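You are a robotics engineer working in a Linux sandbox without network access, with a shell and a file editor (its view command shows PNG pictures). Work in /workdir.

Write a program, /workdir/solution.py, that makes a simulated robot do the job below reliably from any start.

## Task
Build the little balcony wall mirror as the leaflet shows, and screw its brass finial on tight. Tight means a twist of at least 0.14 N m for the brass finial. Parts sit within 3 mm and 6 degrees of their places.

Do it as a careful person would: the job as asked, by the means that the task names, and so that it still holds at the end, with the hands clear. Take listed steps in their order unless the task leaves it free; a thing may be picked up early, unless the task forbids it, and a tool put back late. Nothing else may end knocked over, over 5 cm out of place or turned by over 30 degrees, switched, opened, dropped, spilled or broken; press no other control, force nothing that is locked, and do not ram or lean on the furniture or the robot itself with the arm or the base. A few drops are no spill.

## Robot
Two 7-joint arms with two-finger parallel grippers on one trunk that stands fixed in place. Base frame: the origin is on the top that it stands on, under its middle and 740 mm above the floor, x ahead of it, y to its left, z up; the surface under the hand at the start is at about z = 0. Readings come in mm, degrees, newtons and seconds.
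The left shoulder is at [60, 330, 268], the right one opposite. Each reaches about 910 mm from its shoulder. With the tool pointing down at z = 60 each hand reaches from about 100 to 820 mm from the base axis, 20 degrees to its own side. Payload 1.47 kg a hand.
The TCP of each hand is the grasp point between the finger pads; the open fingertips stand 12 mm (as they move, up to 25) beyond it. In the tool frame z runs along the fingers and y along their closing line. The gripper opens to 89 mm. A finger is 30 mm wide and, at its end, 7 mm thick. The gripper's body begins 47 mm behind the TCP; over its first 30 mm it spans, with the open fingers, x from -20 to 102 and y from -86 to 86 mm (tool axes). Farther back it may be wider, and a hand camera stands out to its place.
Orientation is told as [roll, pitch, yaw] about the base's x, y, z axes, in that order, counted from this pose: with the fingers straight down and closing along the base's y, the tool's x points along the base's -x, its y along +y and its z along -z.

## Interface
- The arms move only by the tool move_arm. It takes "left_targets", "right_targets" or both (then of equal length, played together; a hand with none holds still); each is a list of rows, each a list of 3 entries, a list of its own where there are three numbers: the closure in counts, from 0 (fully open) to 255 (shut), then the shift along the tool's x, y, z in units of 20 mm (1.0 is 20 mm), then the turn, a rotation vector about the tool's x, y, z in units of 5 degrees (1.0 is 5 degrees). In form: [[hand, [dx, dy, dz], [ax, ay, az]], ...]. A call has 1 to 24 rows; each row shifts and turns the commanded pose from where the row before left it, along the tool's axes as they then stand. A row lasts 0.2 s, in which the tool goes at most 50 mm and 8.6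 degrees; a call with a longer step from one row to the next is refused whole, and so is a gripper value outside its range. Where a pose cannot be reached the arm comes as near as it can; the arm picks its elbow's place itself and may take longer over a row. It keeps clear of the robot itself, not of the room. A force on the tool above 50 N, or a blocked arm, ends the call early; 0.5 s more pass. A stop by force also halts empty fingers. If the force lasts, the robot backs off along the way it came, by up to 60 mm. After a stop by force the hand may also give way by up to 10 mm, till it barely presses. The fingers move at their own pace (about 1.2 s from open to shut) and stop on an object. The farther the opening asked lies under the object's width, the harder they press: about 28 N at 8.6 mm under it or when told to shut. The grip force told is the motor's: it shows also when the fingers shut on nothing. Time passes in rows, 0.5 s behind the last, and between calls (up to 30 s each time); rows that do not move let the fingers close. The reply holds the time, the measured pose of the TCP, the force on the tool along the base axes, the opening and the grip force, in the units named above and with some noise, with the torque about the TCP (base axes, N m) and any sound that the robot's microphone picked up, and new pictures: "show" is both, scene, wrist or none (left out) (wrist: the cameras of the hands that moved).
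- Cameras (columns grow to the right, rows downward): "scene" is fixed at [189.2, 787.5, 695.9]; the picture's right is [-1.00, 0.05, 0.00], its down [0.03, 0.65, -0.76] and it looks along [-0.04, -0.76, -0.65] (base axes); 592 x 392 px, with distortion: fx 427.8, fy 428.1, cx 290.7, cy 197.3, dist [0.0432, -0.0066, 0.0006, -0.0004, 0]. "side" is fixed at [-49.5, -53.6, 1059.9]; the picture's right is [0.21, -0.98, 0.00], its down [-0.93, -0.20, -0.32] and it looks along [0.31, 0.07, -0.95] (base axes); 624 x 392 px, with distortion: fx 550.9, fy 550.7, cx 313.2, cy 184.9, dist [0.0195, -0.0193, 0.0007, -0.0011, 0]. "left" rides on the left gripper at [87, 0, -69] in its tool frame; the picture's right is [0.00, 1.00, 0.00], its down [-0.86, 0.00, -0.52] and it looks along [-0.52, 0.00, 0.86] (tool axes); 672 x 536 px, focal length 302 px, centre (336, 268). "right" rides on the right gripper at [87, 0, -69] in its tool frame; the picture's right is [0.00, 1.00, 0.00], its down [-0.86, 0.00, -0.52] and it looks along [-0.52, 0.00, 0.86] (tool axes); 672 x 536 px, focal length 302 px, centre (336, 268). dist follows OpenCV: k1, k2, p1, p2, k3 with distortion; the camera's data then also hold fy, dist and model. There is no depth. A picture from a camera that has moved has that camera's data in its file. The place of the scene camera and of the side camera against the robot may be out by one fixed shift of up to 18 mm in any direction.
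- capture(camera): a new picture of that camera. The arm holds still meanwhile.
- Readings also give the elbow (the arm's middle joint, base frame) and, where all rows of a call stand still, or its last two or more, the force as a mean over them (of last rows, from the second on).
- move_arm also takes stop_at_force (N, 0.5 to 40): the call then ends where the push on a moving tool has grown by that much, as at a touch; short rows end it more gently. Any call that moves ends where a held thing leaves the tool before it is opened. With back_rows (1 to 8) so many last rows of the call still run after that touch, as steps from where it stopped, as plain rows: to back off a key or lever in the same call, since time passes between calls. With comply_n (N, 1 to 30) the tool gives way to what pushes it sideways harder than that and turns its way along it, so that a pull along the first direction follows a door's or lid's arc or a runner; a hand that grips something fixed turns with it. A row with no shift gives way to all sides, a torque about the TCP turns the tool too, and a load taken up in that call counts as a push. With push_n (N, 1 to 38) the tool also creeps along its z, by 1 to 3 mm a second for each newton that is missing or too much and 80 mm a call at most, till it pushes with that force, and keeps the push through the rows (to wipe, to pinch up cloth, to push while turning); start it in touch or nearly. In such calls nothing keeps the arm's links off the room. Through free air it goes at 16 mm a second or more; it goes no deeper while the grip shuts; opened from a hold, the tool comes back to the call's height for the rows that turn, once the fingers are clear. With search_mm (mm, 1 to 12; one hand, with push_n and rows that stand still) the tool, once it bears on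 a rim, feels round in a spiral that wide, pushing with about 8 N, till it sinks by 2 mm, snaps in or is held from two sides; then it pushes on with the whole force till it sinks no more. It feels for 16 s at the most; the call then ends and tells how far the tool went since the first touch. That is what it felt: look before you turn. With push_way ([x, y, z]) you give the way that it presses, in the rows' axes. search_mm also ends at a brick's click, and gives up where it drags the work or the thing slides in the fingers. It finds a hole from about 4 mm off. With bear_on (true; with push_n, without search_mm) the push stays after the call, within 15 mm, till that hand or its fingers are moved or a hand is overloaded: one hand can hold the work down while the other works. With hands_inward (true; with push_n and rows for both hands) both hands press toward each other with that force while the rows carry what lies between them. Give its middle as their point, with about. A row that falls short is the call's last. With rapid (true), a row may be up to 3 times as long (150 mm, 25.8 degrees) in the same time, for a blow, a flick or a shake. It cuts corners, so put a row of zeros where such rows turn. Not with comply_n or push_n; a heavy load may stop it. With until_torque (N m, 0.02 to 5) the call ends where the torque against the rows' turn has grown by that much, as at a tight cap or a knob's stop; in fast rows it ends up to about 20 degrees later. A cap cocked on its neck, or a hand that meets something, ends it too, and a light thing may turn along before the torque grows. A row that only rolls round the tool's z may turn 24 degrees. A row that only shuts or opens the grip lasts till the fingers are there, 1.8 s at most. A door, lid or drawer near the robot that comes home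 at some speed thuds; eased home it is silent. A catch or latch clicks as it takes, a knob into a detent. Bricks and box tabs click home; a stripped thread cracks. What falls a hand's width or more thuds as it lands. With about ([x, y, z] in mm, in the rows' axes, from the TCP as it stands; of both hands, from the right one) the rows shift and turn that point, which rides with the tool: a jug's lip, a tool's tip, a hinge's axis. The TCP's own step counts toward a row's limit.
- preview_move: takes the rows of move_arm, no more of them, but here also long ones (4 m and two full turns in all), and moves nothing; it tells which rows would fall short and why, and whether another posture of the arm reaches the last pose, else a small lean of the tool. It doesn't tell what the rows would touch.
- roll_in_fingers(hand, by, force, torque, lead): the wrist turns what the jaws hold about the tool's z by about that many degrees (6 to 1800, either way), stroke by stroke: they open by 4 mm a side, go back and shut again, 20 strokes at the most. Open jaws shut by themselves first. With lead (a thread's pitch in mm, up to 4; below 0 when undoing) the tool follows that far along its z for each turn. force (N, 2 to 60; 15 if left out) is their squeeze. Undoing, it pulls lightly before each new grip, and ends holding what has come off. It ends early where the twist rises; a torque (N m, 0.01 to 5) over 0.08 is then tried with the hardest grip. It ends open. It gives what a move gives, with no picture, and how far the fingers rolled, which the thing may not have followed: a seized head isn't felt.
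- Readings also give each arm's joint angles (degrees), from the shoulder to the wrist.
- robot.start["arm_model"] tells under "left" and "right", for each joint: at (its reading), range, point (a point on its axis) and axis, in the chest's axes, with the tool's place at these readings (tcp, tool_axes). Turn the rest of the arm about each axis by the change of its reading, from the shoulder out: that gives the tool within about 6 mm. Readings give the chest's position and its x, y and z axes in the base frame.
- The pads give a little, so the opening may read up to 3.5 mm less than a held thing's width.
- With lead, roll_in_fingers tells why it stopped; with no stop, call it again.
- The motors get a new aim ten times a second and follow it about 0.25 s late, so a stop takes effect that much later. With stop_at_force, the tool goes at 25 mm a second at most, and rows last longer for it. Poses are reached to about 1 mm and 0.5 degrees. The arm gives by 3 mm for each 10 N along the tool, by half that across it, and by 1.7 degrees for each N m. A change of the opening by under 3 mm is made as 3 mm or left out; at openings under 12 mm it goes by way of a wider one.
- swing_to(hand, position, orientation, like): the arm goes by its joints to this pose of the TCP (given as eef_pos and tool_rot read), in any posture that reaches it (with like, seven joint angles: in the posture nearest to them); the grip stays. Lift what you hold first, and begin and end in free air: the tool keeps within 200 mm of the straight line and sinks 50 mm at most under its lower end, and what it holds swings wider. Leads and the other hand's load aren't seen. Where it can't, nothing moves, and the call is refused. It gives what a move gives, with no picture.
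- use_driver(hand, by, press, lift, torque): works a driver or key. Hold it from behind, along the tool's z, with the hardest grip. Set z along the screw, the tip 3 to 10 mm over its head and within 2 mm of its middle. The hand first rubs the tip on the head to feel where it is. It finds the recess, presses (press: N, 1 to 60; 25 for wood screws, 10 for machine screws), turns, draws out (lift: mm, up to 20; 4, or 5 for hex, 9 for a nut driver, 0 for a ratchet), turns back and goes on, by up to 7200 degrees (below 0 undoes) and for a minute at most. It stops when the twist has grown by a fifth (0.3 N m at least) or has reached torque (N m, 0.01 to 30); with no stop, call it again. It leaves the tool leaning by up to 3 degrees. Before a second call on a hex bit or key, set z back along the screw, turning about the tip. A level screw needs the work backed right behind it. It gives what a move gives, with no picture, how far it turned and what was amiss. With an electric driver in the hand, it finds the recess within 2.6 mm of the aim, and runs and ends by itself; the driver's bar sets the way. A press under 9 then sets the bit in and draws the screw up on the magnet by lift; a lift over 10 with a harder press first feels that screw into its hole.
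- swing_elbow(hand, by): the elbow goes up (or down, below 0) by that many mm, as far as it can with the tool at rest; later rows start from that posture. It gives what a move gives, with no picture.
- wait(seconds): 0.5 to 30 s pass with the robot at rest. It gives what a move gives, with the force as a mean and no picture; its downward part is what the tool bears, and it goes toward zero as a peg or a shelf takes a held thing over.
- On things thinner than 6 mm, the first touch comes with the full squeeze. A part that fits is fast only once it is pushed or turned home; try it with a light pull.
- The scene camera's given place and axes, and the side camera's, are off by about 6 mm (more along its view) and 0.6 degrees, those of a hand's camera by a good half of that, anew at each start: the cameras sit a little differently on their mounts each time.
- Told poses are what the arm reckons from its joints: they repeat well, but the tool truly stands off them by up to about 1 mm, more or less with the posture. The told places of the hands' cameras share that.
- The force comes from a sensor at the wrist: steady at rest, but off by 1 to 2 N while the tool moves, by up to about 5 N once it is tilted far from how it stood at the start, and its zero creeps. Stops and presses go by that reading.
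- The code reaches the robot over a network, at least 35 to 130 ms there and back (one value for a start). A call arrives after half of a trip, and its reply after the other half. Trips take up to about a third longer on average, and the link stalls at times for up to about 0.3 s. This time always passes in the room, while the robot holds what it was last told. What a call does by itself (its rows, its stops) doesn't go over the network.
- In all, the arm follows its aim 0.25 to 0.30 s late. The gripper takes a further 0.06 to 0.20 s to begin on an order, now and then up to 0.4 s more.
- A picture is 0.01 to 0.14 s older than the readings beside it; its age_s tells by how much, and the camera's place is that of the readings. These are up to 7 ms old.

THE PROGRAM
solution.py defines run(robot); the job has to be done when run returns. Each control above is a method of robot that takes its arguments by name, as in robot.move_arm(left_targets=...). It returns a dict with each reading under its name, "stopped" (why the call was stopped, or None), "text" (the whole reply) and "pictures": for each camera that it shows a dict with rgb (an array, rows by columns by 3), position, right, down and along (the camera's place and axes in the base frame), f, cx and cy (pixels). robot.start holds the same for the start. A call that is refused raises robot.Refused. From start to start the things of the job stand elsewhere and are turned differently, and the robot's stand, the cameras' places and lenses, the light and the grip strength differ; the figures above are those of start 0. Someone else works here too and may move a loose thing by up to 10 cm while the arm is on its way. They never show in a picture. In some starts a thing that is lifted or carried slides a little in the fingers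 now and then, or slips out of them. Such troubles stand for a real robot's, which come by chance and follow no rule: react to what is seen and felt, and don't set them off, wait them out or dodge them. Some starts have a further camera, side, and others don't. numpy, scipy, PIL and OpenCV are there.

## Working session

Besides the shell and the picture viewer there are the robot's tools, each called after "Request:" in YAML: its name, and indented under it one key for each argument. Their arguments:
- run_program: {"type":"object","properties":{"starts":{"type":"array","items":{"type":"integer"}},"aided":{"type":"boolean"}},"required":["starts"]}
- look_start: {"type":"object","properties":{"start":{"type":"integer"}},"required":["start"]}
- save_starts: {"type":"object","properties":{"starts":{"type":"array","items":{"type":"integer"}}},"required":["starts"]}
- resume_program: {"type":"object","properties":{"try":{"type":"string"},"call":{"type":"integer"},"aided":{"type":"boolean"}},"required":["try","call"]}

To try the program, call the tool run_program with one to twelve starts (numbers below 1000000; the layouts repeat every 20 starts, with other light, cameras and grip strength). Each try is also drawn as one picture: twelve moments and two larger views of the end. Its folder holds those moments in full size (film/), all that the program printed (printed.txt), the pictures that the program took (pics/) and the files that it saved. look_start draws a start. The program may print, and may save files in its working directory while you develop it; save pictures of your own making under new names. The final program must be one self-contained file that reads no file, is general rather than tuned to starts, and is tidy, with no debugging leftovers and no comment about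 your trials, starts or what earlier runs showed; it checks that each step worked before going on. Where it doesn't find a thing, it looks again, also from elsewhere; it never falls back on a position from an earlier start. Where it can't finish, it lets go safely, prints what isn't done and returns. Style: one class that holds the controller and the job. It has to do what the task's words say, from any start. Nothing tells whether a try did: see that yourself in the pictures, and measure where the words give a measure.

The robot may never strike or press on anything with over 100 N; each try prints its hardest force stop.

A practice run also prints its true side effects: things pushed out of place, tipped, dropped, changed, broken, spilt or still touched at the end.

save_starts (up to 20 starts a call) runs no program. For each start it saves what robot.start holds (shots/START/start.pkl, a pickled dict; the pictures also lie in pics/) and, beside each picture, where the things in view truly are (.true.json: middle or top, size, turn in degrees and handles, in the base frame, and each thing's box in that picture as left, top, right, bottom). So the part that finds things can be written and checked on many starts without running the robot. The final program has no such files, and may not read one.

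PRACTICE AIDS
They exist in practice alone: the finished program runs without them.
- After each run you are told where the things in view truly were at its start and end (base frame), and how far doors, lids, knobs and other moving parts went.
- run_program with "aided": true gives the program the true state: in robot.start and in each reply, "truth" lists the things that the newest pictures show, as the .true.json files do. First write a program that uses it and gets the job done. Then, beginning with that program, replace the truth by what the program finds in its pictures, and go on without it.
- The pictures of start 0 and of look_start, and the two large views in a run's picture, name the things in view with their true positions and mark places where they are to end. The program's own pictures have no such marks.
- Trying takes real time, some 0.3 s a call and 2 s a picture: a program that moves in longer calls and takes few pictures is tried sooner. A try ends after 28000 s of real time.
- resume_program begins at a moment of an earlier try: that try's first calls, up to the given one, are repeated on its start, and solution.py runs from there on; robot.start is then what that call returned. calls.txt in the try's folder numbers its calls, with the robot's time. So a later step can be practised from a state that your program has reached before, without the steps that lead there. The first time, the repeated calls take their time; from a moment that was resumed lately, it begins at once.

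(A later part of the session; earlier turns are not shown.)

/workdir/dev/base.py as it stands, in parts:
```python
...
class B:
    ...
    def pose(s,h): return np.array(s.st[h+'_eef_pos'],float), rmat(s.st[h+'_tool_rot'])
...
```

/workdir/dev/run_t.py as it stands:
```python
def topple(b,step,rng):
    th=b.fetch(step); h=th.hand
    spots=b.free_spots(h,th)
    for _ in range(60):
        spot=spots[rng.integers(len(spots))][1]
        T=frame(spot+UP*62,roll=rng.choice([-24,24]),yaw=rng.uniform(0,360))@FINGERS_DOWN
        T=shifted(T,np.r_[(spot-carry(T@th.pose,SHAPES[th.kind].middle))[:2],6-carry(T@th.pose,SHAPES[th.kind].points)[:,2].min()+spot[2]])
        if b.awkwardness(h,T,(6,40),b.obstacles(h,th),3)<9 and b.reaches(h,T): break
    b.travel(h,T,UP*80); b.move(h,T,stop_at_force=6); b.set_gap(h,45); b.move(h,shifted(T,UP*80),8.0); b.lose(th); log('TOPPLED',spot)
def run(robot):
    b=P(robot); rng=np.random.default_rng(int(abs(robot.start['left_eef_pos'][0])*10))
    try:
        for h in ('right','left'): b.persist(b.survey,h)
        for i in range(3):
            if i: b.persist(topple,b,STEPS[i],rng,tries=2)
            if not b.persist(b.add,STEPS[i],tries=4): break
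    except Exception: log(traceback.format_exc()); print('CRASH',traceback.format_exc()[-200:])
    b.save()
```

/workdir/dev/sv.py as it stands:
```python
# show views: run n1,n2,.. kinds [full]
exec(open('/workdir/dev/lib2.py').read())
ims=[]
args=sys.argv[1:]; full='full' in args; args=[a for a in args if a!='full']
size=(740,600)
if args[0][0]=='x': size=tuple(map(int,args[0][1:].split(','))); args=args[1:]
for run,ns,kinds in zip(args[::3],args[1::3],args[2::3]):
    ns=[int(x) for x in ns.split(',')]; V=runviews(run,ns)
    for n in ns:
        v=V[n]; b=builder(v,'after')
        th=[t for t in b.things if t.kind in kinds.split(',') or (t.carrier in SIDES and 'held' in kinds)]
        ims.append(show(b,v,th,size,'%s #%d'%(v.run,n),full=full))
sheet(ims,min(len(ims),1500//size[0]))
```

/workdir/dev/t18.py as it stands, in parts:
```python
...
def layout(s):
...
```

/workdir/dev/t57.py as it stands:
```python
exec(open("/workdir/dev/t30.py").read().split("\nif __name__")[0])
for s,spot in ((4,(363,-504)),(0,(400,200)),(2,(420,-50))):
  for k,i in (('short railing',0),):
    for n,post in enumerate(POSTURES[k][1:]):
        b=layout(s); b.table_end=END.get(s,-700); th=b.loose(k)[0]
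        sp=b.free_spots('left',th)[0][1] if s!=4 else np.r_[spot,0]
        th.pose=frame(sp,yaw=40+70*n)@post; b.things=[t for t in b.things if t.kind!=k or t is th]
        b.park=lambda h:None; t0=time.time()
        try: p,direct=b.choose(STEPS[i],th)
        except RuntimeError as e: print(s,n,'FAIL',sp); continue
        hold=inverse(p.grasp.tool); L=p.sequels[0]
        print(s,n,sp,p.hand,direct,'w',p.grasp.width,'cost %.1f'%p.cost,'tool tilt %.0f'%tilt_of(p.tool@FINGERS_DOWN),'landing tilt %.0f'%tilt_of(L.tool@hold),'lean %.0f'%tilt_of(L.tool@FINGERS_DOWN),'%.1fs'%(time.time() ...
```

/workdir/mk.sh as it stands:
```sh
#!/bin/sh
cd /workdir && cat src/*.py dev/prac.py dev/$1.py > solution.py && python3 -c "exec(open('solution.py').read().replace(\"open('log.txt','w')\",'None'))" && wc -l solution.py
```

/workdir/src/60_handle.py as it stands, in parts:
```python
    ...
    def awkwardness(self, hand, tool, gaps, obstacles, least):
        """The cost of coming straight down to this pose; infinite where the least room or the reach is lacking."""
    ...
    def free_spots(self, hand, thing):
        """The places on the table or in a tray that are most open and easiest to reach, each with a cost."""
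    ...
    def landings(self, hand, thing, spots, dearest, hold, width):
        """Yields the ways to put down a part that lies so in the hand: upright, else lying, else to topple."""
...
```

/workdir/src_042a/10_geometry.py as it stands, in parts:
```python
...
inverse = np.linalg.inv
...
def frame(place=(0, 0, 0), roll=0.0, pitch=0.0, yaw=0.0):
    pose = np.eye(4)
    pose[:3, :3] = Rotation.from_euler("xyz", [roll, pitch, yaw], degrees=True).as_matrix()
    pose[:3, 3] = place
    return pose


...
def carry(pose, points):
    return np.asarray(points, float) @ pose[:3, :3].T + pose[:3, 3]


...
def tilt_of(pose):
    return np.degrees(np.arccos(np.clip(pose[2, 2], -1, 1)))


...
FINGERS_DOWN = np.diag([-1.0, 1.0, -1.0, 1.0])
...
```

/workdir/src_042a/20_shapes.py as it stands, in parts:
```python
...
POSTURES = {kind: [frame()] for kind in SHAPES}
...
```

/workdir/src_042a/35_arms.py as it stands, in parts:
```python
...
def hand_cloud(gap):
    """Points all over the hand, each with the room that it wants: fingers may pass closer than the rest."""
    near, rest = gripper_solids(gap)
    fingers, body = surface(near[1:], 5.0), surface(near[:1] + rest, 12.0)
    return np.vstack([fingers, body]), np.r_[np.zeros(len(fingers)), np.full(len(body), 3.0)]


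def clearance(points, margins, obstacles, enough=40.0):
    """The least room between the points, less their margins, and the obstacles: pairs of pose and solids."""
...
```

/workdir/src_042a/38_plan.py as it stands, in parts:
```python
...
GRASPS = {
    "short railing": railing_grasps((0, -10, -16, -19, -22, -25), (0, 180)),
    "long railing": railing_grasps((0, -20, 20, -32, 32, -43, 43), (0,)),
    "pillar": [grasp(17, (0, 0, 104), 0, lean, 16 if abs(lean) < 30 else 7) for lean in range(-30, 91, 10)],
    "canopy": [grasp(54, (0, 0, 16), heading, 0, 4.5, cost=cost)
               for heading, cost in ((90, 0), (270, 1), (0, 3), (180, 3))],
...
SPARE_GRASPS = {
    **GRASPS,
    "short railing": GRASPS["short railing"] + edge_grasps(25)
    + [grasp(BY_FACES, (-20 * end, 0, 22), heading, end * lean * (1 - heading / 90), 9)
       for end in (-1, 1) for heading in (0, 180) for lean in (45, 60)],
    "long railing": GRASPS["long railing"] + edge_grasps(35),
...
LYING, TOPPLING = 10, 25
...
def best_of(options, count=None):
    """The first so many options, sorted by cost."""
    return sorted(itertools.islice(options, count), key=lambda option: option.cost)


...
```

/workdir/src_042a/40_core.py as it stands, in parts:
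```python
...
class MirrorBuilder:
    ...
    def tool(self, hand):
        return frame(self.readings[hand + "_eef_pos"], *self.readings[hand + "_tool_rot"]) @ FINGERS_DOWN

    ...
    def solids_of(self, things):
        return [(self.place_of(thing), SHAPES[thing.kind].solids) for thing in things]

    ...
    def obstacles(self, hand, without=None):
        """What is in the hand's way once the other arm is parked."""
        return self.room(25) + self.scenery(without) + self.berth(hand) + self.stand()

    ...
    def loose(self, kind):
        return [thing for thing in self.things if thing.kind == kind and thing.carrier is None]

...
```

```bash
cd /workdir; cat > dev/t58.py <<'E'
exec(open("/workdir/dev/t30.py").read().split("\nif __name__")[0])
k='short railing'
for n in (2,3):
    post=POSTURES[k][1:][n]
    b=layout(2); b.table_end=-700; th=b.loose(k)[0]; th.pose=frame((420,260,0),yaw=40+70*n)@post; b.things=[t for t in b.things if t.kind!=k or t is th]
    h='left'; obs=b.obstacles(h,th); spots=b.free_spots(h,th)
    for g in SPARE_GRASPS[k][-8:]+[g for g in GRASPS[k] if tilt_of(g.tool@FINGERS_DOWN)>34]:
        T=th.pose@g.tool
        if T[2,2]>-0.4: continue
        L=best_of(b.landings(h,th,spots,TOPPLING,inverse(g.tool),6),2)
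        print(n,g.tool[:3,3],'tilt %.0f lean %.0f'%(tilt_of(T@FINGERS_DOWN),np.degrees(np.arcsin(T[2,0]))),'own %.1f'%clearance(carry(T,hand_cloud(22)[0]),0.0,b.solids_of([th])),'awk %.1f'%b.awkwardness(h,T,(6,22),obs,0.7),[round(l.cost,1) for l in L],[round(tilt_of(l.tool@inverse(g.tool))) for l in L])
E
timeout 550 python3 dev/t58.py
```

```text
2 [ 9.  0. 33.] tilt 45 lean 45 own 8.0 awk inf [np.float64(2.8), np.float64(4.0)] [15, 15]
2 [ 6.  0. 30.] tilt 30 lean 30 own 7.7 awk inf [np.float64(3.8), np.float64(5.0)] [30, 30]
2 [ 9.  0. 33.] tilt 45 lean -45 own 8.0 awk inf [np.float64(5.2), np.float64(5.9)] [0, 0]
2 [ 6.  0. 30.] tilt 30 lean -30 own 7.7 awk inf [np.float64(4.8), np.float64(9.9)] [0, 0]
2 [-9.  0. 43.] tilt 55 lean 55 own 8.0 awk inf [np.float64(1.5), np.float64(2.1)] [0, 0]
2 [-9.  0. 43.] tilt 55 lean -55 own 8.0 awk inf [np.float64(3.1), np.float64(4.1)] [0, 0]
2 [-19.   0.  43.] tilt 55 lean 55 own 8.0 awk inf [np.float64(1.5), np.float64(2.2)] [0, 0]
2 [-19.   0.  43.] tilt 55 lean -55 own 8.0 awk inf [np.float64(3.3), np.float64(4.2)] [0, 0]
2 [-25.   0.  43.] tilt 55 lean 55 own 8.0 awk inf [np.float64(1.5), np.float64(2.4)] [0, 0]
2 [-25.   0.  43.] tilt 55 lean -55 own 8.0 awk inf [np.float64(3.4), np.float64(4.2)] [0, 0]
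2 [-28.   0.  43.] tilt 55 lean 55 own 8.0 awk inf [np.float64(1.5), np.float64(2.6)] [0, 0]
2 [-28.   0.  43.] tilt 55 lean -55 own 8.0 awk inf [np.float64(3.4), np.float64(4.3)] [0, 0]
2 [-31.   0.  43.] tilt 55 lean 55 own 8.0 awk inf [np.float64(2.7), np.float64(10.2)] [0, 0]
2 [-31.   0.  43.] tilt 55 lean -55 own 8.0 awk inf [np.float64(3.4), np.float64(4.4)] [0, 0]
2 [-34.   0.  43.] tilt 55 lean 55 own 8.0 awk inf [np.float64(2.7), np.float64(5.9)] [0, 0]
2 [-34.   0.  43.] tilt 55 lean -55 own 8.0 awk inf [np.float64(3.5), np.float64(5.2)] [0, 0]
3 [-9.  0. 33.] tilt 45 lean -45 own 8.0 awk inf [np.float64(5.2), np.float64(5.9)] [0, 0]
3 [-6.  0. 30.] tilt 30 lean -30 own 7.7 awk inf [np.float64(4.8), np.float64(9.9)] [0, 0]
3 [-9. -0. 33.] tilt 45 lean 45 own 8.0 awk inf [np.float64(2.8), np.float64(4.0)] [15, 15]
3 [-6. -0. 30.] tilt 30 lean 30 own 7.7 awk inf [np.float64(3.8), np.float64(5.0)] [30, 30]
3 [ 9.  0. 43.] tilt 55 lean -55 own 8.0 awk inf [np.float64(3.1), np.float64(4.1)] [0, 0]
3 [ 9. -0. 43.] tilt 55 lean 55 own 8.0 awk 0.9 [np.float64(1.5), np.float64(2.1)] [0, 0]
3 [-1.  0. 43.] tilt 55 lean -55 own 8.0 awk inf [np.float64(3.0), np.float64(3.9)] [0, 0]
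3 [-1. -0. 43.] tilt 55 lean 55 own 8.0 awk 1.3 [np.float64(1.5), np.float64(2.0)] [0, 0]
3 [-7.  0. 43.] tilt 55 lean -55 own 8.0 awk inf [np.float64(2.9), np.float64(3.9)] [0, 0]
3 [-7. -0. 43.] tilt 55 lean 55 own 8.0 awk 5.1 [np.float64(1.9), np.float64(5.1)] [0, 0]
3 [-10.   0.  43.] tilt 55 lean -55 own 8.0 awk inf [np.float64(2.9), np.float64(3.8)] [0, 0]
3 [-10.  -0.  43.] tilt 55 lean 55 own 8.0 awk inf [np.float64(1.9), np.float64(4.4)] [0, 0]
3 [-13.   0.  43.] tilt 55 lean -55 own 8.0 awk inf [np.float64(2.8), np.float64(3.8)] [0, 0]
3 [-13.  -0.  43.] tilt 55 lean 55 own 8.0 awk inf [np.float64(1.8), np.float64(3.6)] [0, 0]
3 [-16.   0.  43.] tilt 55 lean -55 own 8.0 awk inf [np.float64(2.8), np.float64(3.7)] [0, 0]
3 [-16.  -0.  43.] tilt 55 lean 55 own 8.0 awk inf [np.float64(1.8), np.float64(3.1)] [0, 0]
```

```bash
cd /workdir; sed -i 's/grasp(BY_FACES, (-20 \* end, 0, 22)/grasp(BY_FACES, (20 * end, 0, 22)/' src/38_plan.py; timeout 550 python3 dev/t58.py | grep -v "43\.\]"; timeout 300 python3 dev/t57.py
```

```text
2 [-31.   0.  33.] tilt 45 lean 45 own 8.0 awk 1.4 [np.float64(3.3), np.float64(4.6)] [15, 15]
2 [-34.   0.  30.] tilt 30 lean 30 own 8.0 awk 2.1 [np.float64(4.4), np.float64(5.6)] [30, 30]
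2 [-31.   0.  33.] tilt 45 lean -45 own 8.0 awk 2.8 [np.float64(4.0), np.float64(6.7)] [0, 0]
2 [-34.   0.  30.] tilt 30 lean -30 own 8.0 awk 2.1 [np.float64(4.7), np.float64(5.2)] [0, 0]
3 [31.  0. 33.] tilt 45 lean -45 own 8.0 awk 0.0 [np.float64(4.0), np.float64(6.7)] [0, 0]
3 [34.  0. 30.] tilt 30 lean -30 own 8.0 awk 0.0 [np.float64(4.7), np.float64(5.2)] [0, 0]
3 [31. -0. 33.] tilt 45 lean 45 own 8.0 awk 0.5 [np.float64(3.3), np.float64(4.6)] [15, 15]
3 [34. -0. 30.] tilt 30 lean 30 own 8.0 awk 0.0 [np.float64(4.4), np.float64(5.6)] [30, 30]
4 0 [ 363 -504    0] right False w 38 cost 26.5 tool tilt 0 landing tilt 90 lean 0 0.3s
4 1 [ 363 -504    0] right False w 38 cost 26.6 tool tilt 0 landing tilt 90 lean 0 0.3s
4 2 [ 363 -504    0] right False w 6 cost 8.9 tool tilt 45 landing tilt 15 lean 30 1.7s
4 3 [ 363 -504    0] right False w 6 cost 7.1 tool tilt 55 landing tilt 0 lean 35 0.7s
0 0 [320. 560.   0.] left False w 38 cost 27.5 tool tilt 0 landing tilt 90 lean 0 0.3s
0 1 [320. 560.   0.] left False w 38 cost 27.9 tool tilt 0 landing tilt 90 lean 0 0.3s
0 2 [320. 560.   0.] left True w 6 cost 6.6 tool tilt 65 landing tilt 0 lean 25 0.1s
0 3 [320. 560.   0.] left False w 6 cost 10.8 tool tilt 55 landing tilt 0 lean 35 0.9s
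2 0 [420. 260.   0.] left False w 38 cost 26.1 tool tilt 0 landing tilt 90 lean 0 0.2s
2 1 [420. 260.   0.] left False w 38 cost 26.1 tool tilt 0 landing tilt 90 lean 0 0.2s
2 2 [420. 260.   0.] left False w 6 cost 8.5 tool tilt 45 landing tilt 15 lean 30 0.4s
2 3 [420. 260.   0.] left False w 6 cost 6.6 tool tilt 55 landing tilt 0 lean 35 0.5s
```

```bash
cd /workdir; sed -i 's/if not b.persist(b.add,STEPS\[i\],tries=4): break/if not b.persist(b.add,STEPS[i],tries=8): break/' dev/run_t.py; ./mk.sh run_t; awk 'length>120{print FILENAME": "FNR}' src/*.py
```

```text
2029 solution.py
```

Request:
run_program:
  starts: [62,63,66,69,70,44,65,67]
  aided: true

```text
start 62: the program ran to its end; ended at 276 s after 152 calls; force stops 0; side effects: none; picture: runs/042_start62/film.png
truly, at the start (base frame, mm): mirror wall sill middle [255.0, 89.0, 88.0], turned 79.0 degrees; short railing middle [251.0, 412.0, 24.0], turned -101.0 degrees; short railing middle [233.0, 318.0, 24.0], turned -101.0 degrees; long railing middle [300.0, 353.0, 24.0], turned -101.0 degrees; turned pillar middle [197.0, 414.0, 66.0], turned -101.0 degrees; turned pillar middle [182.0, 335.0, 66.0], turned -101.0 degrees; red canopy middle [304.0, -222.0, 16.0], turned -91.0 degrees; white dome middle [39.0, -208.0, 14.0], turned 51.0 degrees; brass finial middle [122.0, -161.0, 10.0], turned -119.0 degrees; balcony mirror leaflet middle [492.0, -254.0, 133.0], turned -94.0 degrees
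truly, at the end (base frame, mm): mirror wall sill middle [256.0, 89.0, 88.0], turned 79.0 degrees; short railing middle [248.0, 23.0, 30.0], turned 169.0 degrees; short railing middle [389.0, 185.0, 3.0], turned 133.0 degrees; long railing middle [300.0, 353.0, 24.0], turned -101.0 degrees; turned pillar middle [197.0, 414.0, 66.0], turned -101.0 degrees; turned pillar middle [181.0, 335.0, 66.0], turned -101.0 degrees; red canopy middle [304.0, -222.0, 16.0], turned -91.0 degrees; white dome middle [39.0, -208.0, 14.0], turned 51.0 degrees; brass finial middle [122.0, -161.0, 10.0], turned -119.0 degrees; railing tray middle [246.0, 364.0, 8.0], turned -101.0 degrees
Setback: there is no way to take the short railing.
Setback: there is no way to take the short railing.
Setback: there is no way to take the short railing.
Setback: there is no way to take the short railing.
Setback: there is no way to take the short railing.
Setback: there is no way to take the short railing.
Setback: there is no way to take the short railing.
Setback: there is no way to take the short railing.

start 63: the program ran to its end; ended at 478 s after 337 calls; force stops 0; side effects: none; picture: runs/042_start63/film.png
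truly, at the start (base frame, mm): mirror wall sill middle [288.0, -112.0, 88.0], turned -9.0 degrees; short railing middle [297.0, 276.0, 24.0], turned -100.0 degrees; short railing middle [281.0, 181.0, 24.0], turned -100.0 degrees; long railing middle [348.0, 218.0, 24.0], turned -100.0 degrees; turned pillar middle [244.0, 277.0, 66.0], turned -100.0 degrees; turned pillar middle [230.0, 198.0, 66.0], turned -100.0 degrees; red canopy middle [349.0, -350.0, 16.0], turned -90.0 degrees; white dome middle [175.0, -386.0, 14.0], turned -127.0 degrees; brass finial middle [257.0, -361.0, 15.0], turned 31.0 degrees; balcony mirror leaflet middle [587.0, -346.0, 133.0], turned -86.0 degrees; canopy tray middle [310.0, -350.0, 7.0], turned -90.0 degrees; railing tray middle [294.0, 228.0, 8.0], turned -100.0 degrees
truly, at the end (base frame, mm): mirror wall sill middle [287.0, -114.0, 88.0], turned -9.0 degrees; short railing middle [351.0, -129.0, 30.0], turned 80.0 degrees; short railing middle [221.0, -108.0, 30.0], turned 80.0 degrees; long railing middle [282.0, -142.0, 30.0], turned 171.0 degrees; turned pillar middle [243.0, 277.0, 66.0], turned -100.0 degrees; turned pillar middle [230.0, 198.0, 66.0], turned -100.0 degrees; red canopy middle [349.0, -350.0, 16.0], turned -90.0 degrees; white dome middle [175.0, -386.0, 14.0], turned -127.0 degrees; brass finial middle [257.0, -361.0, 15.0], turned 31.0 degrees; canopy tray middle [310.0, -350.0, 7.0], turned -90.0 degrees; railing tray middle [293.0, 228.0, 8.0], turned -100.0 degrees; balcony mirror leaflet middle [587.0, -346.0, 133.0], turned -86.0 degrees
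Setback: there is no way to take the short railing.
Setback: there is no way to take the short railing.
Setback: the left hand is stopped on its way.

start 66: the program ran to its end; ended at 431 s after 315 calls; force stops 0; side effects: none; picture: runs/042_start66/film.png
truly, at the start (base frame, mm): mirror wall sill middle [233.0, 60.0, 88.0], turned -156.0 degrees; short railing middle [264.0, 485.0, 24.0], turned -90.0 degrees; short railing middle [264.0, 389.0, 24.0], turned -90.0 degrees; long railing middle [324.0, 436.0, 24.0], turned -90.0 degrees; turned pillar middle [211.0, 477.0, 66.0], turned -90.0 degrees; turned pillar middle [211.0, 397.0, 66.0], turned -90.0 degrees; red canopy middle [299.0, -150.0, 16.0], turned -90.0 degrees; white dome middle [204.0, -105.0, 19.0], turned -90.0 degrees; brass finial middle [116.0, -88.0, 10.0], turned -7.0 degrees; balcony mirror leaflet middle [520.0, -133.0, 133.0], turned -89.0 degrees; canopy tray middle [260.0, -150.0, 7.0], turned -90.0 degrees
truly, at the end (base frame, mm): mirror wall sill middle [233.0, 61.0, 88.0], turned -155.0 degrees; short railing middle [381.0, -440.0, 19.0], turned 150.0 degrees; short railing middle [291.0, 93.0, 30.0], turned -65.0 degrees; long railing middle [324.0, 436.0, 24.0], turned -90.0 degrees; turned pillar middle [211.0, 477.0, 66.0], turned -90.0 degrees; turned pillar middle [210.0, 397.0, 66.0], turned -90.0 degrees; red canopy middle [299.0, -150.0, 16.0], turned -90.0 degrees; white dome middle [204.0, -105.0, 19.0], turned -90.0 degrees; brass finial middle [116.0, -88.0, 10.0], turned -7.0 degrees; balcony mirror leaflet middle [520.0, -133.0, 133.0], turned -89.0 degrees; canopy tray middle [260.0, -150.0, 7.0], turned -90.0 degrees
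Setback: the short railing lies in the fingers in no known way.
Setback: the fingers missed the short railing.
Setback: the fingers missed the short railing.
Setback: the fingers missed the short railing.
Setback: the fingers missed the short railing.
Setback: the fingers missed the short railing.
Setback: the fingers missed the short railing.
Setback: the fingers missed the short railing.

start 69: the program ran to its end; ended at 401 s after 333 calls; force stops 0; side effects: none; picture: runs/042_start69/film.png
truly, at the start (base frame, mm): mirror wall sill middle [258.0, 0.0, 88.0], turned 12.0 degrees; short railing middle [288.0, 469.0, 24.0], turned -80.0 degrees; short railing middle [304.0, 374.0, 24.0], turned -80.0 degrees; long railing middle [355.0, 432.0, 24.0], turned -80.0 degrees; turned pillar middle [237.0, 452.0, 66.0], turned -80.0 degrees; turned pillar middle [250.0, 373.0, 66.0], turned -80.0 degrees; red canopy middle [339.0, -192.0, 16.0], turned -90.0 degrees; white dome middle [228.0, -118.0, 19.0], turned 12.0 degrees; brass finial middle [154.0, -189.0, 10.0], turned 140.0 degrees; balcony mirror leaflet middle [570.0, -166.0, 133.0], turned -102.0 degrees; railing tray middle [301.0, 422.0, 8.0], turned -80.0 degrees; canopy tray middle [300.0, -192.0, 7.0], turned -90.0 degrees
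truly, at the end (base frame, mm): mirror wall sill middle [257.0, -2.0, 88.0], turned 13.0 degrees; short railing middle [360.0, -440.0, 19.0], turned 150.0 degrees; short railing middle [194.0, -21.0, 30.0], turned 103.0 degrees; long railing middle [355.0, 431.0, 24.0], turned -81.0 degrees; turned pillar middle [237.0, 452.0, 66.0], turned -81.0 degrees; turned pillar middle [250.0, 373.0, 66.0], turned -81.0 degrees; red canopy middle [339.0, -192.0, 16.0], turned -90.0 degrees; white dome middle [228.0, -118.0, 19.0], turned 12.0 degrees; brass finial middle [154.0, -189.0, 10.0], turned 140.0 degrees; canopy tray middle [300.0, -192.0, 7.0], turned -90.0 degrees; balcony mirror leaflet middle [570.0, -166.0, 133.0], turned -102.0 degrees
Setback: the short railing does not go into its slot.
Setback: the fingers missed the short railing.
Setback: the fingers missed the short railing.
Setback: the fingers missed the short railing.
Setback: the fingers missed the short railing.
Setback: the fingers missed the short railing.
Setback: the fingers missed the short railing.
Setback: the fingers missed the short railing.
Setback: the fingers missed the short railing.

start 70: the program ran to its end; ended at 452 s after 290 calls; force stops 0; side effects: none; picture: runs/042_start70/film.png
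truly, at the start (base frame, mm): mirror wall sill middle [251.0, 0.0, 88.0], turned 121.0 degrees; short railing middle [282.0, 384.0, 24.0], turned -79.0 degrees; short railing middle [300.0, 290.0, 24.0], turned -79.0 degrees; long railing middle [350.0, 348.0, 24.0], turned -79.0 degrees; turned pillar middle [231.0, 366.0, 66.0], turned -79.0 degrees; turned pillar middle [247.0, 287.0, 66.0], turned -79.0 degrees; red canopy middle [349.0, -250.0, 16.0], turned -90.0 degrees; white dome middle [254.0, -205.0, 19.0], turned -90.0 degrees; brass finial middle [171.0, -197.0, 10.0], turned -111.0 degrees; balcony mirror leaflet middle [563.0, -248.0, 133.0], turned -84.0 degrees; railing tray middle [296.0, 338.0, 8.0], turned -79.0 degrees; canopy tray middle [310.0, -250.0, 7.0], turned -90.0 degrees
truly, at the end (base frame, mm): mirror wall sill middle [251.0, 1.0, 88.0], turned 121.0 degrees; short railing middle [221.0, 60.0, 30.0], turned -149.0 degrees; short railing middle [289.0, -53.0, 30.0], turned -149.0 degrees; long railing middle [295.0, 69.0, 3.0], turned 121.0 degrees; turned pillar middle [232.0, 366.0, 66.0], turned -79.0 degrees; turned pillar middle [247.0, 287.0, 66.0], turned -79.0 degrees; red canopy middle [349.0, -250.0, 16.0], turned -90.0 degrees; white dome middle [254.0, -205.0, 19.0], turned -90.0 degrees; brass finial middle [171.0, -197.0, 10.0], turned -111.0 degrees; railing tray middle [297.0, 338.0, 8.0], turned -79.0 degrees; balcony mirror leaflet middle [563.0, -248.0, 133.0], turned -84.0 degrees; canopy tray middle [310.0, -250.0, 7.0], turned -90.0 degrees
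Setback: the left hand is stopped on its way.
Setback: there is no way to take the long railing.
Setback: there is no way to take the long railing.
Setback: there is no way to take the long railing.
Setback: there is no way to take the long railing.
Setback: there is no way to take the long railing.
Setback: there is no way to take the long railing.
Setback: there is no way to take the long railing.

start 44: the program ran to its end; ended at 423 s after 284 calls; force stops 0; side effects: none; picture: runs/042_start44/film.png
truly, at the start (base frame, mm): mirror wall sill middle [235.0, 5.0, 88.0], turned -115.0 degrees; short railing middle [309.0, 324.0, 24.0], turned -91.0 degrees; short railing middle [308.0, 228.0, 24.0], turned -91.0 degrees; long railing middle [369.0, 276.0, 24.0], turned -91.0 degrees; turned pillar middle [256.0, 317.0, 66.0], turned -91.0 degrees; turned pillar middle [255.0, 237.0, 66.0], turned -91.0 degrees; red canopy middle [298.0, -227.0, 16.0], turned 7.0 degrees; white dome middle [140.0, -251.0, 14.0], turned -164.0 degrees; brass finial middle [248.0, -305.0, 21.0], turned -90.0 degrees; balcony mirror leaflet middle [590.0, -204.0, 133.0], turned -98.0 degrees; canopy tray middle [310.0, -250.0, 7.0], turned -90.0 degrees; railing tray middle [314.0, 276.0, 8.0], turned -91.0 degrees
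truly, at the end (base frame, mm): mirror wall sill middle [234.0, 5.0, 88.0], turned -115.0 degrees; short railing middle [201.0, -52.0, 30.0], turned -25.0 degrees; short railing middle [258.0, 66.0, 30.0], turned -25.0 degrees; long railing middle [271.0, 557.0, 3.0], turned -103.0 degrees; turned pillar middle [256.0, 317.0, 66.0], turned -91.0 degrees; turned pillar middle [255.0, 237.0, 66.0], turned -91.0 degrees; red canopy middle [298.0, -227.0, 16.0], turned 7.0 degrees; white dome middle [140.0, -251.0, 14.0], turned -164.0 degrees; brass finial middle [248.0, -305.0, 21.0], turned -90.0 degrees; railing tray middle [314.0, 276.0, 8.0], turned -91.0 degrees
Setback: there is no way to take the long railing.
Setback: there is no way to take the long railing.
Setback: there is no way to take the long railing.
Setback: there is no way to take the long railing.
Setback: there is no way to take the long railing.
Setback: there is no way to take the long railing.
Setback: there is no way to take the long railing.
Setback: there is no way to take the long railing.

start 65: the program ran to its end; ended at 766 s after 681 calls; force stops 0; side effects: none; picture: runs/042_start65/film.png
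truly, at the start (base frame, mm): mirror wall sill middle [267.0, 106.0, 88.0], turned -175.0 degrees; short railing middle [270.0, 367.0, 24.0], turned -85.0 degrees; short railing middle [278.0, 272.0, 24.0], turned -85.0 degrees; long railing middle [334.0, 324.0, 24.0], turned -85.0 degrees; turned pillar middle [218.0, 355.0, 66.0], turned -85.0 degrees; turned pillar middle [224.0, 275.0, 66.0], turned -85.0 degrees; red canopy middle [349.0, -250.0, 16.0], turned -90.0 degrees; white dome middle [118.0, -194.0, 14.0], turned -102.0 degrees; brass finial middle [248.0, -305.0, 21.0], turned -90.0 degrees; balcony mirror leaflet middle [592.0, -224.0, 133.0], turned -96.0 degrees; canopy tray middle [310.0, -250.0, 7.0], turned -90.0 degrees; railing tray middle [279.0, 320.0, 8.0], turned -85.0 degrees
truly, at the end (base frame, mm): mirror wall sill middle [267.0, 107.0, 88.0], turned -175.0 degrees; short railing middle [332.0, 117.0, 30.0], turned -85.0 degrees; short railing middle [281.0, -44.0, 3.0], turned -179.0 degrees; long railing middle [334.0, 324.0, 24.0], turned -85.0 degrees; turned pillar middle [218.0, 355.0, 66.0], turned -85.0 degrees; turned pillar middle [224.0, 275.0, 66.0], turned -85.0 degrees; red canopy middle [349.0, -250.0, 16.0], turned -90.0 degrees; white dome middle [118.0, -194.0, 14.0], turned -102.0 degrees; brass finial middle [248.0, -305.0, 21.0], turned -90.0 degrees; canopy tray middle [310.0, -250.0, 7.0], turned -90.0 degrees; balcony mirror leaflet middle [592.0, -224.0, 133.0], turned -96.0 degrees; railing tray middle [279.0, 320.0, 8.0], turned -85.0 degrees
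Setback: the fingers missed the short railing.
Setback: the short railing is not where it seems to be.
Setback: the short railing is not where it seems to be.
Setback: the short railing is not where it seems to be.
Setback: the short railing is not where it seems to be.
Setback: the short railing is not where it seems to be.
Setback: the short railing is not where it seems to be.
Setback: the short railing is not where it seems to be.

start 67: the program ran to its end; ended at 316 s after 159 calls; force stops 0; side effects: none; picture: runs/042_start67/film.png
truly, at the start (base frame, mm): mirror wall sill middle [333.0, 62.0, 88.0], turned 73.0 degrees; short railing middle [304.0, 351.0, 24.0], turned -103.0 degrees; short railing middle [282.0, 257.0, 24.0], turned -103.0 degrees; long railing middle [352.0, 290.0, 24.0], turned -103.0 degrees; turned pillar middle [251.0, 355.0, 66.0], turned -103.0 degrees; turned pillar middle [232.0, 277.0, 66.0], turned -103.0 degrees; red canopy middle [353.0, -187.0, 16.0], turned -90.0 degrees; white dome middle [39.0, -141.0, 14.0], turned -75.0 degrees; brass finial middle [59.0, -231.0, 10.0], turned -71.0 degrees; railing tray middle [298.0, 303.0, 8.0], turned -103.0 degrees; balcony mirror leaflet middle [549.0, -224.0, 133.0], turned -93.0 degrees; canopy tray middle [314.0, -187.0, 7.0], turned -90.0 degrees
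truly, at the end (base frame, mm): mirror wall sill middle [334.0, 61.0, 88.0], turned 73.0 degrees; short railing middle [373.0, 483.0, 3.0], turned -35.0 degrees; short railing middle [320.0, -3.0, 30.0], turned 163.0 degrees; long railing middle [351.0, 291.0, 24.0], turned -103.0 degrees; turned pillar middle [250.0, 355.0, 66.0], turned -103.0 degrees; turned pillar middle [232.0, 277.0, 66.0], turned -103.0 degrees; red canopy middle [353.0, -187.0, 16.0], turned -90.0 degrees; white dome middle [39.0, -141.0, 14.0], turned -75.0 degrees; brass finial middle [59.0, -231.0, 10.0], turned -71.0 degrees; railing tray middle [297.0, 303.0, 8.0], turned -103.0 degrees
Setback: there is no way to take the short railing.
Setback: there is no way to take the short railing.
Setback: there is no way to take the short railing.
Setback: there is no way to take the short railing.
Setback: there is no way to take the short railing.
Setback: there is no way to take the short railing.
Setback: there is no way to take the short railing.
Setback: there is no way to take the short railing.
```

```bash
cd /workdir; for s in 62 67 44; do echo "--- $s"; sed -n '/TOPPLED/,$p' runs/042_start$s/log.txt | cut -c1-220 | tail -n +1 | grep -v "^PRESS\|hold\|sill True" | tail -22 | head -14; done
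```

```text
--- 62
plan right seat short railing [374.4 171.6   2.1] y133.5 t89.8 0.0s 0 previews None
plan left land short railing [374.4 171.6   2.1] y133.5 t89.8 0.1s 0 previews None
plan right land short railing [374.4 171.6   2.1] y133.5 t89.8 0.1s 0 previews None
SETBACK #133 RuntimeError: there is no way to take the short railing | add add fetch choose
==== STEP 1 short railing t225
plan left seat short railing [374.4 171.8   2.1] y133.5 t89.8 0.0s 0 previews None
plan right seat short railing [374.4 171.8   2.1] y133.5 t89.8 0.0s 0 previews None
plan left land short railing [374.4 171.8   2.1] y133.5 t89.8 0.1s 0 previews None
plan right land short railing [374.4 171.8   2.1] y133.5 t89.8 0.1s 0 previews None
SETBACK #139 RuntimeError: there is no way to take the short railing | add add fetch choose
==== STEP 1 short railing t242
plan left seat short railing [374.3 171.4   2.1] y133.5 t89.9 0.0s 0 previews None
plan right seat short railing [374.3 171.4   2.1] y133.5 t89.9 0.0s 0 previews None
plan left land short railing [374.3 171.4   2.1] y133.5 t89.9 0.1s 0 previews None
--- 67
plan right seat short railing [384.  502.1   2.2] y-35.4 t90.3 0.0s 0 previews None
plan left land short railing [384.  502.1   2.2] y-35.4 t90.3 0.1s 0 previews None
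plan right land short railing [384.  502.1   2.2] y-35.4 t90.3 0.1s 0 previews None
SETBACK #134 RuntimeError: there is no way to take the short railing | add add fetch choose
==== STEP 1 short railing t248
plan left seat short railing [384.3 501.8   2.2] y-35.4 t90.3 0.0s 0 previews None
plan right seat short railing [384.3 501.8   2.2] y-35.4 t90.3 0.0s 0 previews None
plan left land short railing [384.3 501.8   2.2] y-35.4 t90.3 0.1s 0 previews None
plan right land short railing [384.3 501.8   2.2] y-35.4 t90.3 0.1s 0 previews None
SETBACK #142 RuntimeError: there is no way to take the short railing | add add fetch choose
==== STEP 1 short railing t270
plan left seat short railing [384.3 501.9   2. ] y-35.4 t90.3 0.0s 0 previews None
plan right seat short railing [384.3 501.9   2. ] y-35.4 t90.3 0.0s 0 previews None
plan left land short railing [384.3 501.9   2. ] y-35.4 t90.3 0.1s 0 previews None
--- 44
plan right seat long railing [290.2 552.9   2.4] y-103.4 t90.5 0.0s 0 previews None
plan left land long railing [290.2 552.9   2.4] y-103.4 t90.5 0.1s 0 previews None
plan right land long railing [290.2 552.9   2.4] y-103.4 t90.5 0.1s 0 previews None
SETBACK #265 RuntimeError: there is no way to take the long railing | add add fetch choose
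==== STEP 2 long railing t380
plan left seat long railing [290.2 553.6   2.3] y-103.4 t90.6 0.0s 0 previews None
plan right seat long railing [290.2 553.6   2.3] y-103.4 t90.6 0.0s 0 previews None
plan left land long railing [290.2 553.6   2.3] y-103.4 t90.6 0.1s 0 previews None
plan right land long railing [290.2 553.6   2.3] y-103.4 t90.6 0.1s 0 previews None
SETBACK #271 RuntimeError: there is no way to take the long railing | add add fetch choose
==== STEP 2 long railing t394
plan left seat long railing [290.1 553.5   2.5] y-103.4 t90.6 0.0s 0 previews None
plan right seat long railing [290.1 553.5   2.5] y-103.4 t90.6 0.0s 0 previews None
plan left land long railing [290.1 553.5   2.5] y-103.4 t90.6 0.1s 0 previews None
```

```bash
cd /workdir; for s in 66; do echo "--- $s"; sed -n '/TOPPLED/,$p' runs/042_start$s/log.txt | cut -c1-220 | grep -v "^PRESS\|sill True" | sed 's/ leal:[^ ]* sils:[^ ]*//; s/ pilp.*//' | head -50; done
```

```text
--- 66
TOPPLED [460. 380.   0.]
STASH 1 call 95
==== STEP 1 short railing t148
plan left seat short railing [449.7 387.2   3.1] y-116.4 t90.0 0.0s 0 previews None
plan right seat short railing [449.7 387.2   3.1] y-116.4 t90.0 0.0s 0 previews None
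plan left land short railing [449.7 387.2   3.1] y-116.4 t90.0 0.2s 4 previews cost 26.3 tool [477.9 401.1  25.3] hd -116 lean 0 local [-25.  -22.3  19. ]
plan right land short railing [449.7 387.2   3.1] y-116.4 t90.0 0.1s 0 previews None
#111 review left 2.4s: leal:1.00 rait:1.00(e3,-0,1) cant:1.00 sils:0.89 canc:0.98 lonr:0.65 shor:0.84
#114 review left 1.7s: leal:1.00 rait:1.00(e3,-0,1) cant:1.00 sils:0.89 canc:0.98 lonr:0.65 shor:0.87
#121 hold short railing m0.31 s1.00 m0.30 s1.00  [0.0, 0.0, -0.0, -0.0, 0.0, -0.0] gap 38.1
SETBACK #121 RuntimeError: the short railing lies in the fingers in no known way | add add fetch pick check_hold check_hold
==== STEP 1 short railing t197
#123 hold short railing m0.31 s1.00 m0.37 s1.00  [0.0, 0.0, -0.0, -0.0, 0.0, -0.0] gap 38.1
leads_on False [419.  200.    3.3] y89.9 t90.3 0.2s
leads_on False [416.5 209.5   3.3] y119.9 t90.3 0.2s
leads_on False [409.5 216.4   3.3] y149.9 t90.3 0.2s
leads_on False [400.  219.    3.3] y179.9 t90.3 0.2s
leads_on False [390.5 216.5   3.3] y-150.1 t90.3 0.2s
leads_on False [383.6 209.5   3.3] y-120.1 t90.3 0.2s
leads_on False [416.4 190.5   3.3] y59.9 t90.3 0.2s
leads_on False [381.  200.    3.3] y-90.1 t90.3 0.2s
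leads_on False [409.5 183.5   3.3] y29.9 t90.3 0.2s
leads_on False [383.5 190.5   3.3] y-60.1 t90.3 0.2s
leads_on False [469.5 223.5   3.3] y29.9 t90.3 0.2s
leads_on False [476.4 230.5   3.3] y59.9 t90.3 0.2s
leads_on False [479.  240.    3.3] y89.9 t90.3 0.2s
leads_on False [476.5 249.5   3.3] y119.9 t90.3 0.2s
leads_on False [469.5 256.4   3.3] y149.9 t90.3 0.2s
leads_on False [460.  259.    3.3] y179.9 t90.3 0.2s
leads_on False [450.5 256.5   3.3] y-150.1 t90.3 0.2s
leads_on False [443.6 249.5   3.3] y-120.1 t90.3 0.2s
leads_on False [441.  240.    3.3] y-90.1 t90.3 0.2s
leads_on False [443.5 230.5   3.3] y-60.1 t90.3 0.2s
leads_on False [400.  181.    3.3] y-0.1 t90.3 0.2s
leads_on False [390.5 183.6   3.3] y-30.1 t90.3 0.2s
leads_on False [450.5 223.6   3.3] y-30.1 t90.3 0.2s
leads_on False [460.  221.    3.3] y-0.1 t90.3 0.2s
   #128 t211 move_arm {'stop_at_force': 4} -> [399.9 176.3  31.7] F [ 0.  -0.2  0.1] gap 19.6 | stopped in row 7 (left hand): the held thing left the tool; the commanded pose is now the measured one | head pan, tilt: [12
#132 review left 1.5s: leal:1.00 rait:1.00(e3,-0,1) cant:1.00 sils:0.89 canc:0.98 lonr:0.65 shor:0.84
plan left seat short railing [421.9 202.6   3.5] y93.2 t90.1 0.0s 0 previews None
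plan right seat short railing [421.9 202.6   3.5] y93.2 t90.1 0.0s 0 previews None
plan left land short railing [421.9 202.6   3.5] y93.2 t90.1 0.2s 4 previews cost 24.5 tool [401.5 226.5  25.8] hd -87 lean 0 local [ 25.  -22.3  19. ]
plan right land short railing [421.9 202.6   3.5] y93.2 t90.1 0.2s 5 previews cost 30.2 tool [404.3 176.6  25.7] hd -267 lean -0 local [-25.  -22.3  19. ]
#144 review left 1.5s: leal:1.00 rait:1.00(e3,-0,1) cant:1.00 sils:0.92 canc:0.98 lonr:0.65 shor:0.83
#147 review left 1.3s: leal:1.00 rait:1.00(e3,-0,1) cant:1.00 sils:0.92 canc:0.98 lonr:0.65 shor:0.84
#154 hold short railing m0.78 s1.00 m0.78 s1.00  [-0.5, 0.1, -0.2, -0.1, 0.1, -0.1] gap 38.1
#154 HANDOVER left
   REFUSED swing_to it found no way there; nothing moved
#159 hold short railing m0.57 s1.00 m0.72 s1.00  [-0.8, 0.1, 0.1, 0.1, 3.2, -0.2] gap 38.1
#170 HANDED right 6
```

```bash
cd /workdir; for s in 66 69; do echo "--- $s"; sed -n '/HANDED/,$p' runs/042_start$s/log.txt | cut -c1-200 | grep -v "^PRESS\|sill True\|leads_on False" | sed 's/ leal:[^ ]* .*sils:[^ ]*//; s/ pilp.*//' | head -26; done; python3 dev/sv.py x490,400 042_start66 114,121,154 "short railing"
```

```text
--- 66
#170 HANDED right 6
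#171 hold short railing m0.85 s1.00 m0.85 s1.00  [0.1, 1.0, 0.2, 0.2, 0.1, -0.4] gap 5.9
leads_on True [ 380. -440.    0.] y150.2 t0.1 0.0s
#181 review right 0.9s: canc:0.98 lonr:0.65 shor:1.00(e26,-2,90)
plan right seat short railing [ 414.5 -460.3   35.5] y150.0 t90.0 0.2s 0 previews None
plan left seat short railing [ 414.5 -460.3   35.5] y150.0 t90.0 0.0s 0 previews None
plan right land short railing [ 414.5 -460.3   35.5] y150.0 t90.0 0.8s 4 previews cost 10.5 tool [ 377.4 -438.9   54.5] hd -210 lean 55 local [-19.    0.   42.8]
#188 review right 0.9s: canc:0.98 lonr:0.65 shor:0.98
plan right seat short railing [ 380.3 -440.1   -0.7] y150.4 t0.0 0.1s 4 previews cost 2.6 tool [ 389.  -445.1   45. ] hd -210 lean -0 local [-10.    0.   45.7]
#195 review right 1.0s: canc:0.98 lonr:0.65 shor:0.77(e20,-174,90)
plan right seat short railing [ 406.4 -455.5   35.7] y149.7 t90.0 0.0s 0 previews None
plan left seat short railing [ 406.4 -455.5   35.7] y149.7 t90.0 0.0s 0 previews None
plan right land short railing [ 406.4 -455.5   35.7] y149.7 t90.0 0.3s 4 previews cost 10.7 tool [ 377.8 -438.8   66.8] hd -210 lean 45 local [31.1 -0.  33.1]
#202 review right 0.9s: canc:0.98 lonr:0.65 shor:0.98(e22,-179,90)
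#205 review right 1.1s: canc:0.98 lonr:0.65 shor:0.92(e21,-30,90)
SETBACK #210 RuntimeError: the fingers missed the short railing | add add fetch pick clasp
==== STEP 1 short railing t319
plan right seat short railing [ 408.8 -456.6   35.8] y150.6 t90.0 0.0s 0 previews None
plan left seat short railing [ 408.8 -456.6   35.8] y150.6 t90.0 0.0s 0 previews None
plan right land short railing [ 408.8 -456.6   35.8] y150.6 t90.0 0.3s 4 previews cost 10.7 tool [ 380.  -440.3   66.9] hd -209 lean 45 local [31.1 -0.  33.1]
#218 review right 0.9s: canc:0.98 lonr:0.65 shor:0.99(e22,-10,90)
plan right seat short railing [ 409.2 -457.    35.9] y150.2 t90.0 0.0s 0 previews None
plan left seat short railing [ 409.2 -457.    35.9] y150.2 t90.0 0.0s 0 previews None
plan right land short railing [ 409.2 -457.    35.9] y150.2 t90.0 0.3s 4 previews cost 11.3 tool [ 380.5 -440.6   67. ] hd -210 lean 45 local [-31.1   0.   33.1]
#225 review right 0.9s: canc:0.98 lonr:0.65 shor:1.00(e22,32,90)
#228 review right 1.0s: canc:0.98 lonr:0.65 shor:0.92(e21,178,90)
--- 69
#166 HANDED right 6
#167 hold short railing m0.92 s1.00 m0.93 s1.00  [-0.1, -0.3, 0.2, -0.1, -0.1, 0.0] gap 5.9
leads_on True [ 360. -440.    0.] y150.0 t0.1 0.0s
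#177 review right 0.9s: canc:0.98 shor:1.00(e26,175,90)
plan right seat short railing [ 393.7 -459.5   35.5] y149.2 t90.0 0.0s 0 previews None
plan left seat short railing [ 393.7 -459.5   35.5] y149.2 t90.0 0.0s 0 previews None
plan right land short railing [ 393.7 -459.5   35.5] y149.2 t90.0 0.3s 4 previews cost 13.0 tool [ 368.1 -444.3   69.1] hd -211 lean 30 local [33.6 -0.  29.8]
#184 review right 0.8s: canc:0.98 shor:0.99(e25,-12,90)
#187 review right 0.9s: canc:0.98 shor:0.96(e25,26,90)
SETBACK #192 RuntimeError: the fingers missed the short railing | add add fetch pick clasp
==== STEP 1 short railing t266
plan right seat short railing [ 393.  -458.6   35.7] y149.8 t90.0 0.0s 0 previews None
plan left seat short railing [ 393.  -458.6   35.7] y149.8 t90.0 0.0s 0 previews None
plan right land short railing [ 393.  -458.6   35.7] y149.8 t90.0 0.3s 4 previews cost 11.4 tool [ 364.4 -441.9   66.8] hd -210 lean 45 local [31.1 -0.  33.1]
#200 review right 0.9s: canc:0.98 shor:0.97
plan right seat short railing [ 360.  -439.7   -0.1] y149.8 t0.0 0.0s 4 previews cost 2.9 tool [ 368.6 -444.7   45.6] hd -210 lean -0 local [-10.    0.   45.7]
#209 review right 0.9s: canc:0.98 shor:1.00(e22,-1,90)
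plan right seat short railing [ 389.2 -457.1   35.7] y149.5 t90.0 0.0s 0 previews None
plan left seat short railing [ 389.2 -457.1   35.7] y149.5 t90.0 0.0s 0 previews None
plan right land short railing [ 389.2 -457.1   35.7] y149.5 t90.0 0.3s 4 previews cost 11.9 tool [ 360.7 -440.3   66.8] hd -210 lean 45 local [-31.1   0.   33.1]
#217 review right 0.9s: canc:0.98 shor:1.00(e22,171,90)
#220 review right 1.1s: canc:0.98 shor:0.93(e21,-170,90)
SETBACK #225 RuntimeError: the fingers missed the short railing | add add fetch pick clasp
==== STEP 1 short railing t299
plan right seat short railing [ 387.6 -455.8   35.7] y149.7 t90.0 0.0s 0 previews None
plan left seat short railing [ 387.6 -455.8   35.7] y149.7 t90.0 0.0s 0 previews None
```

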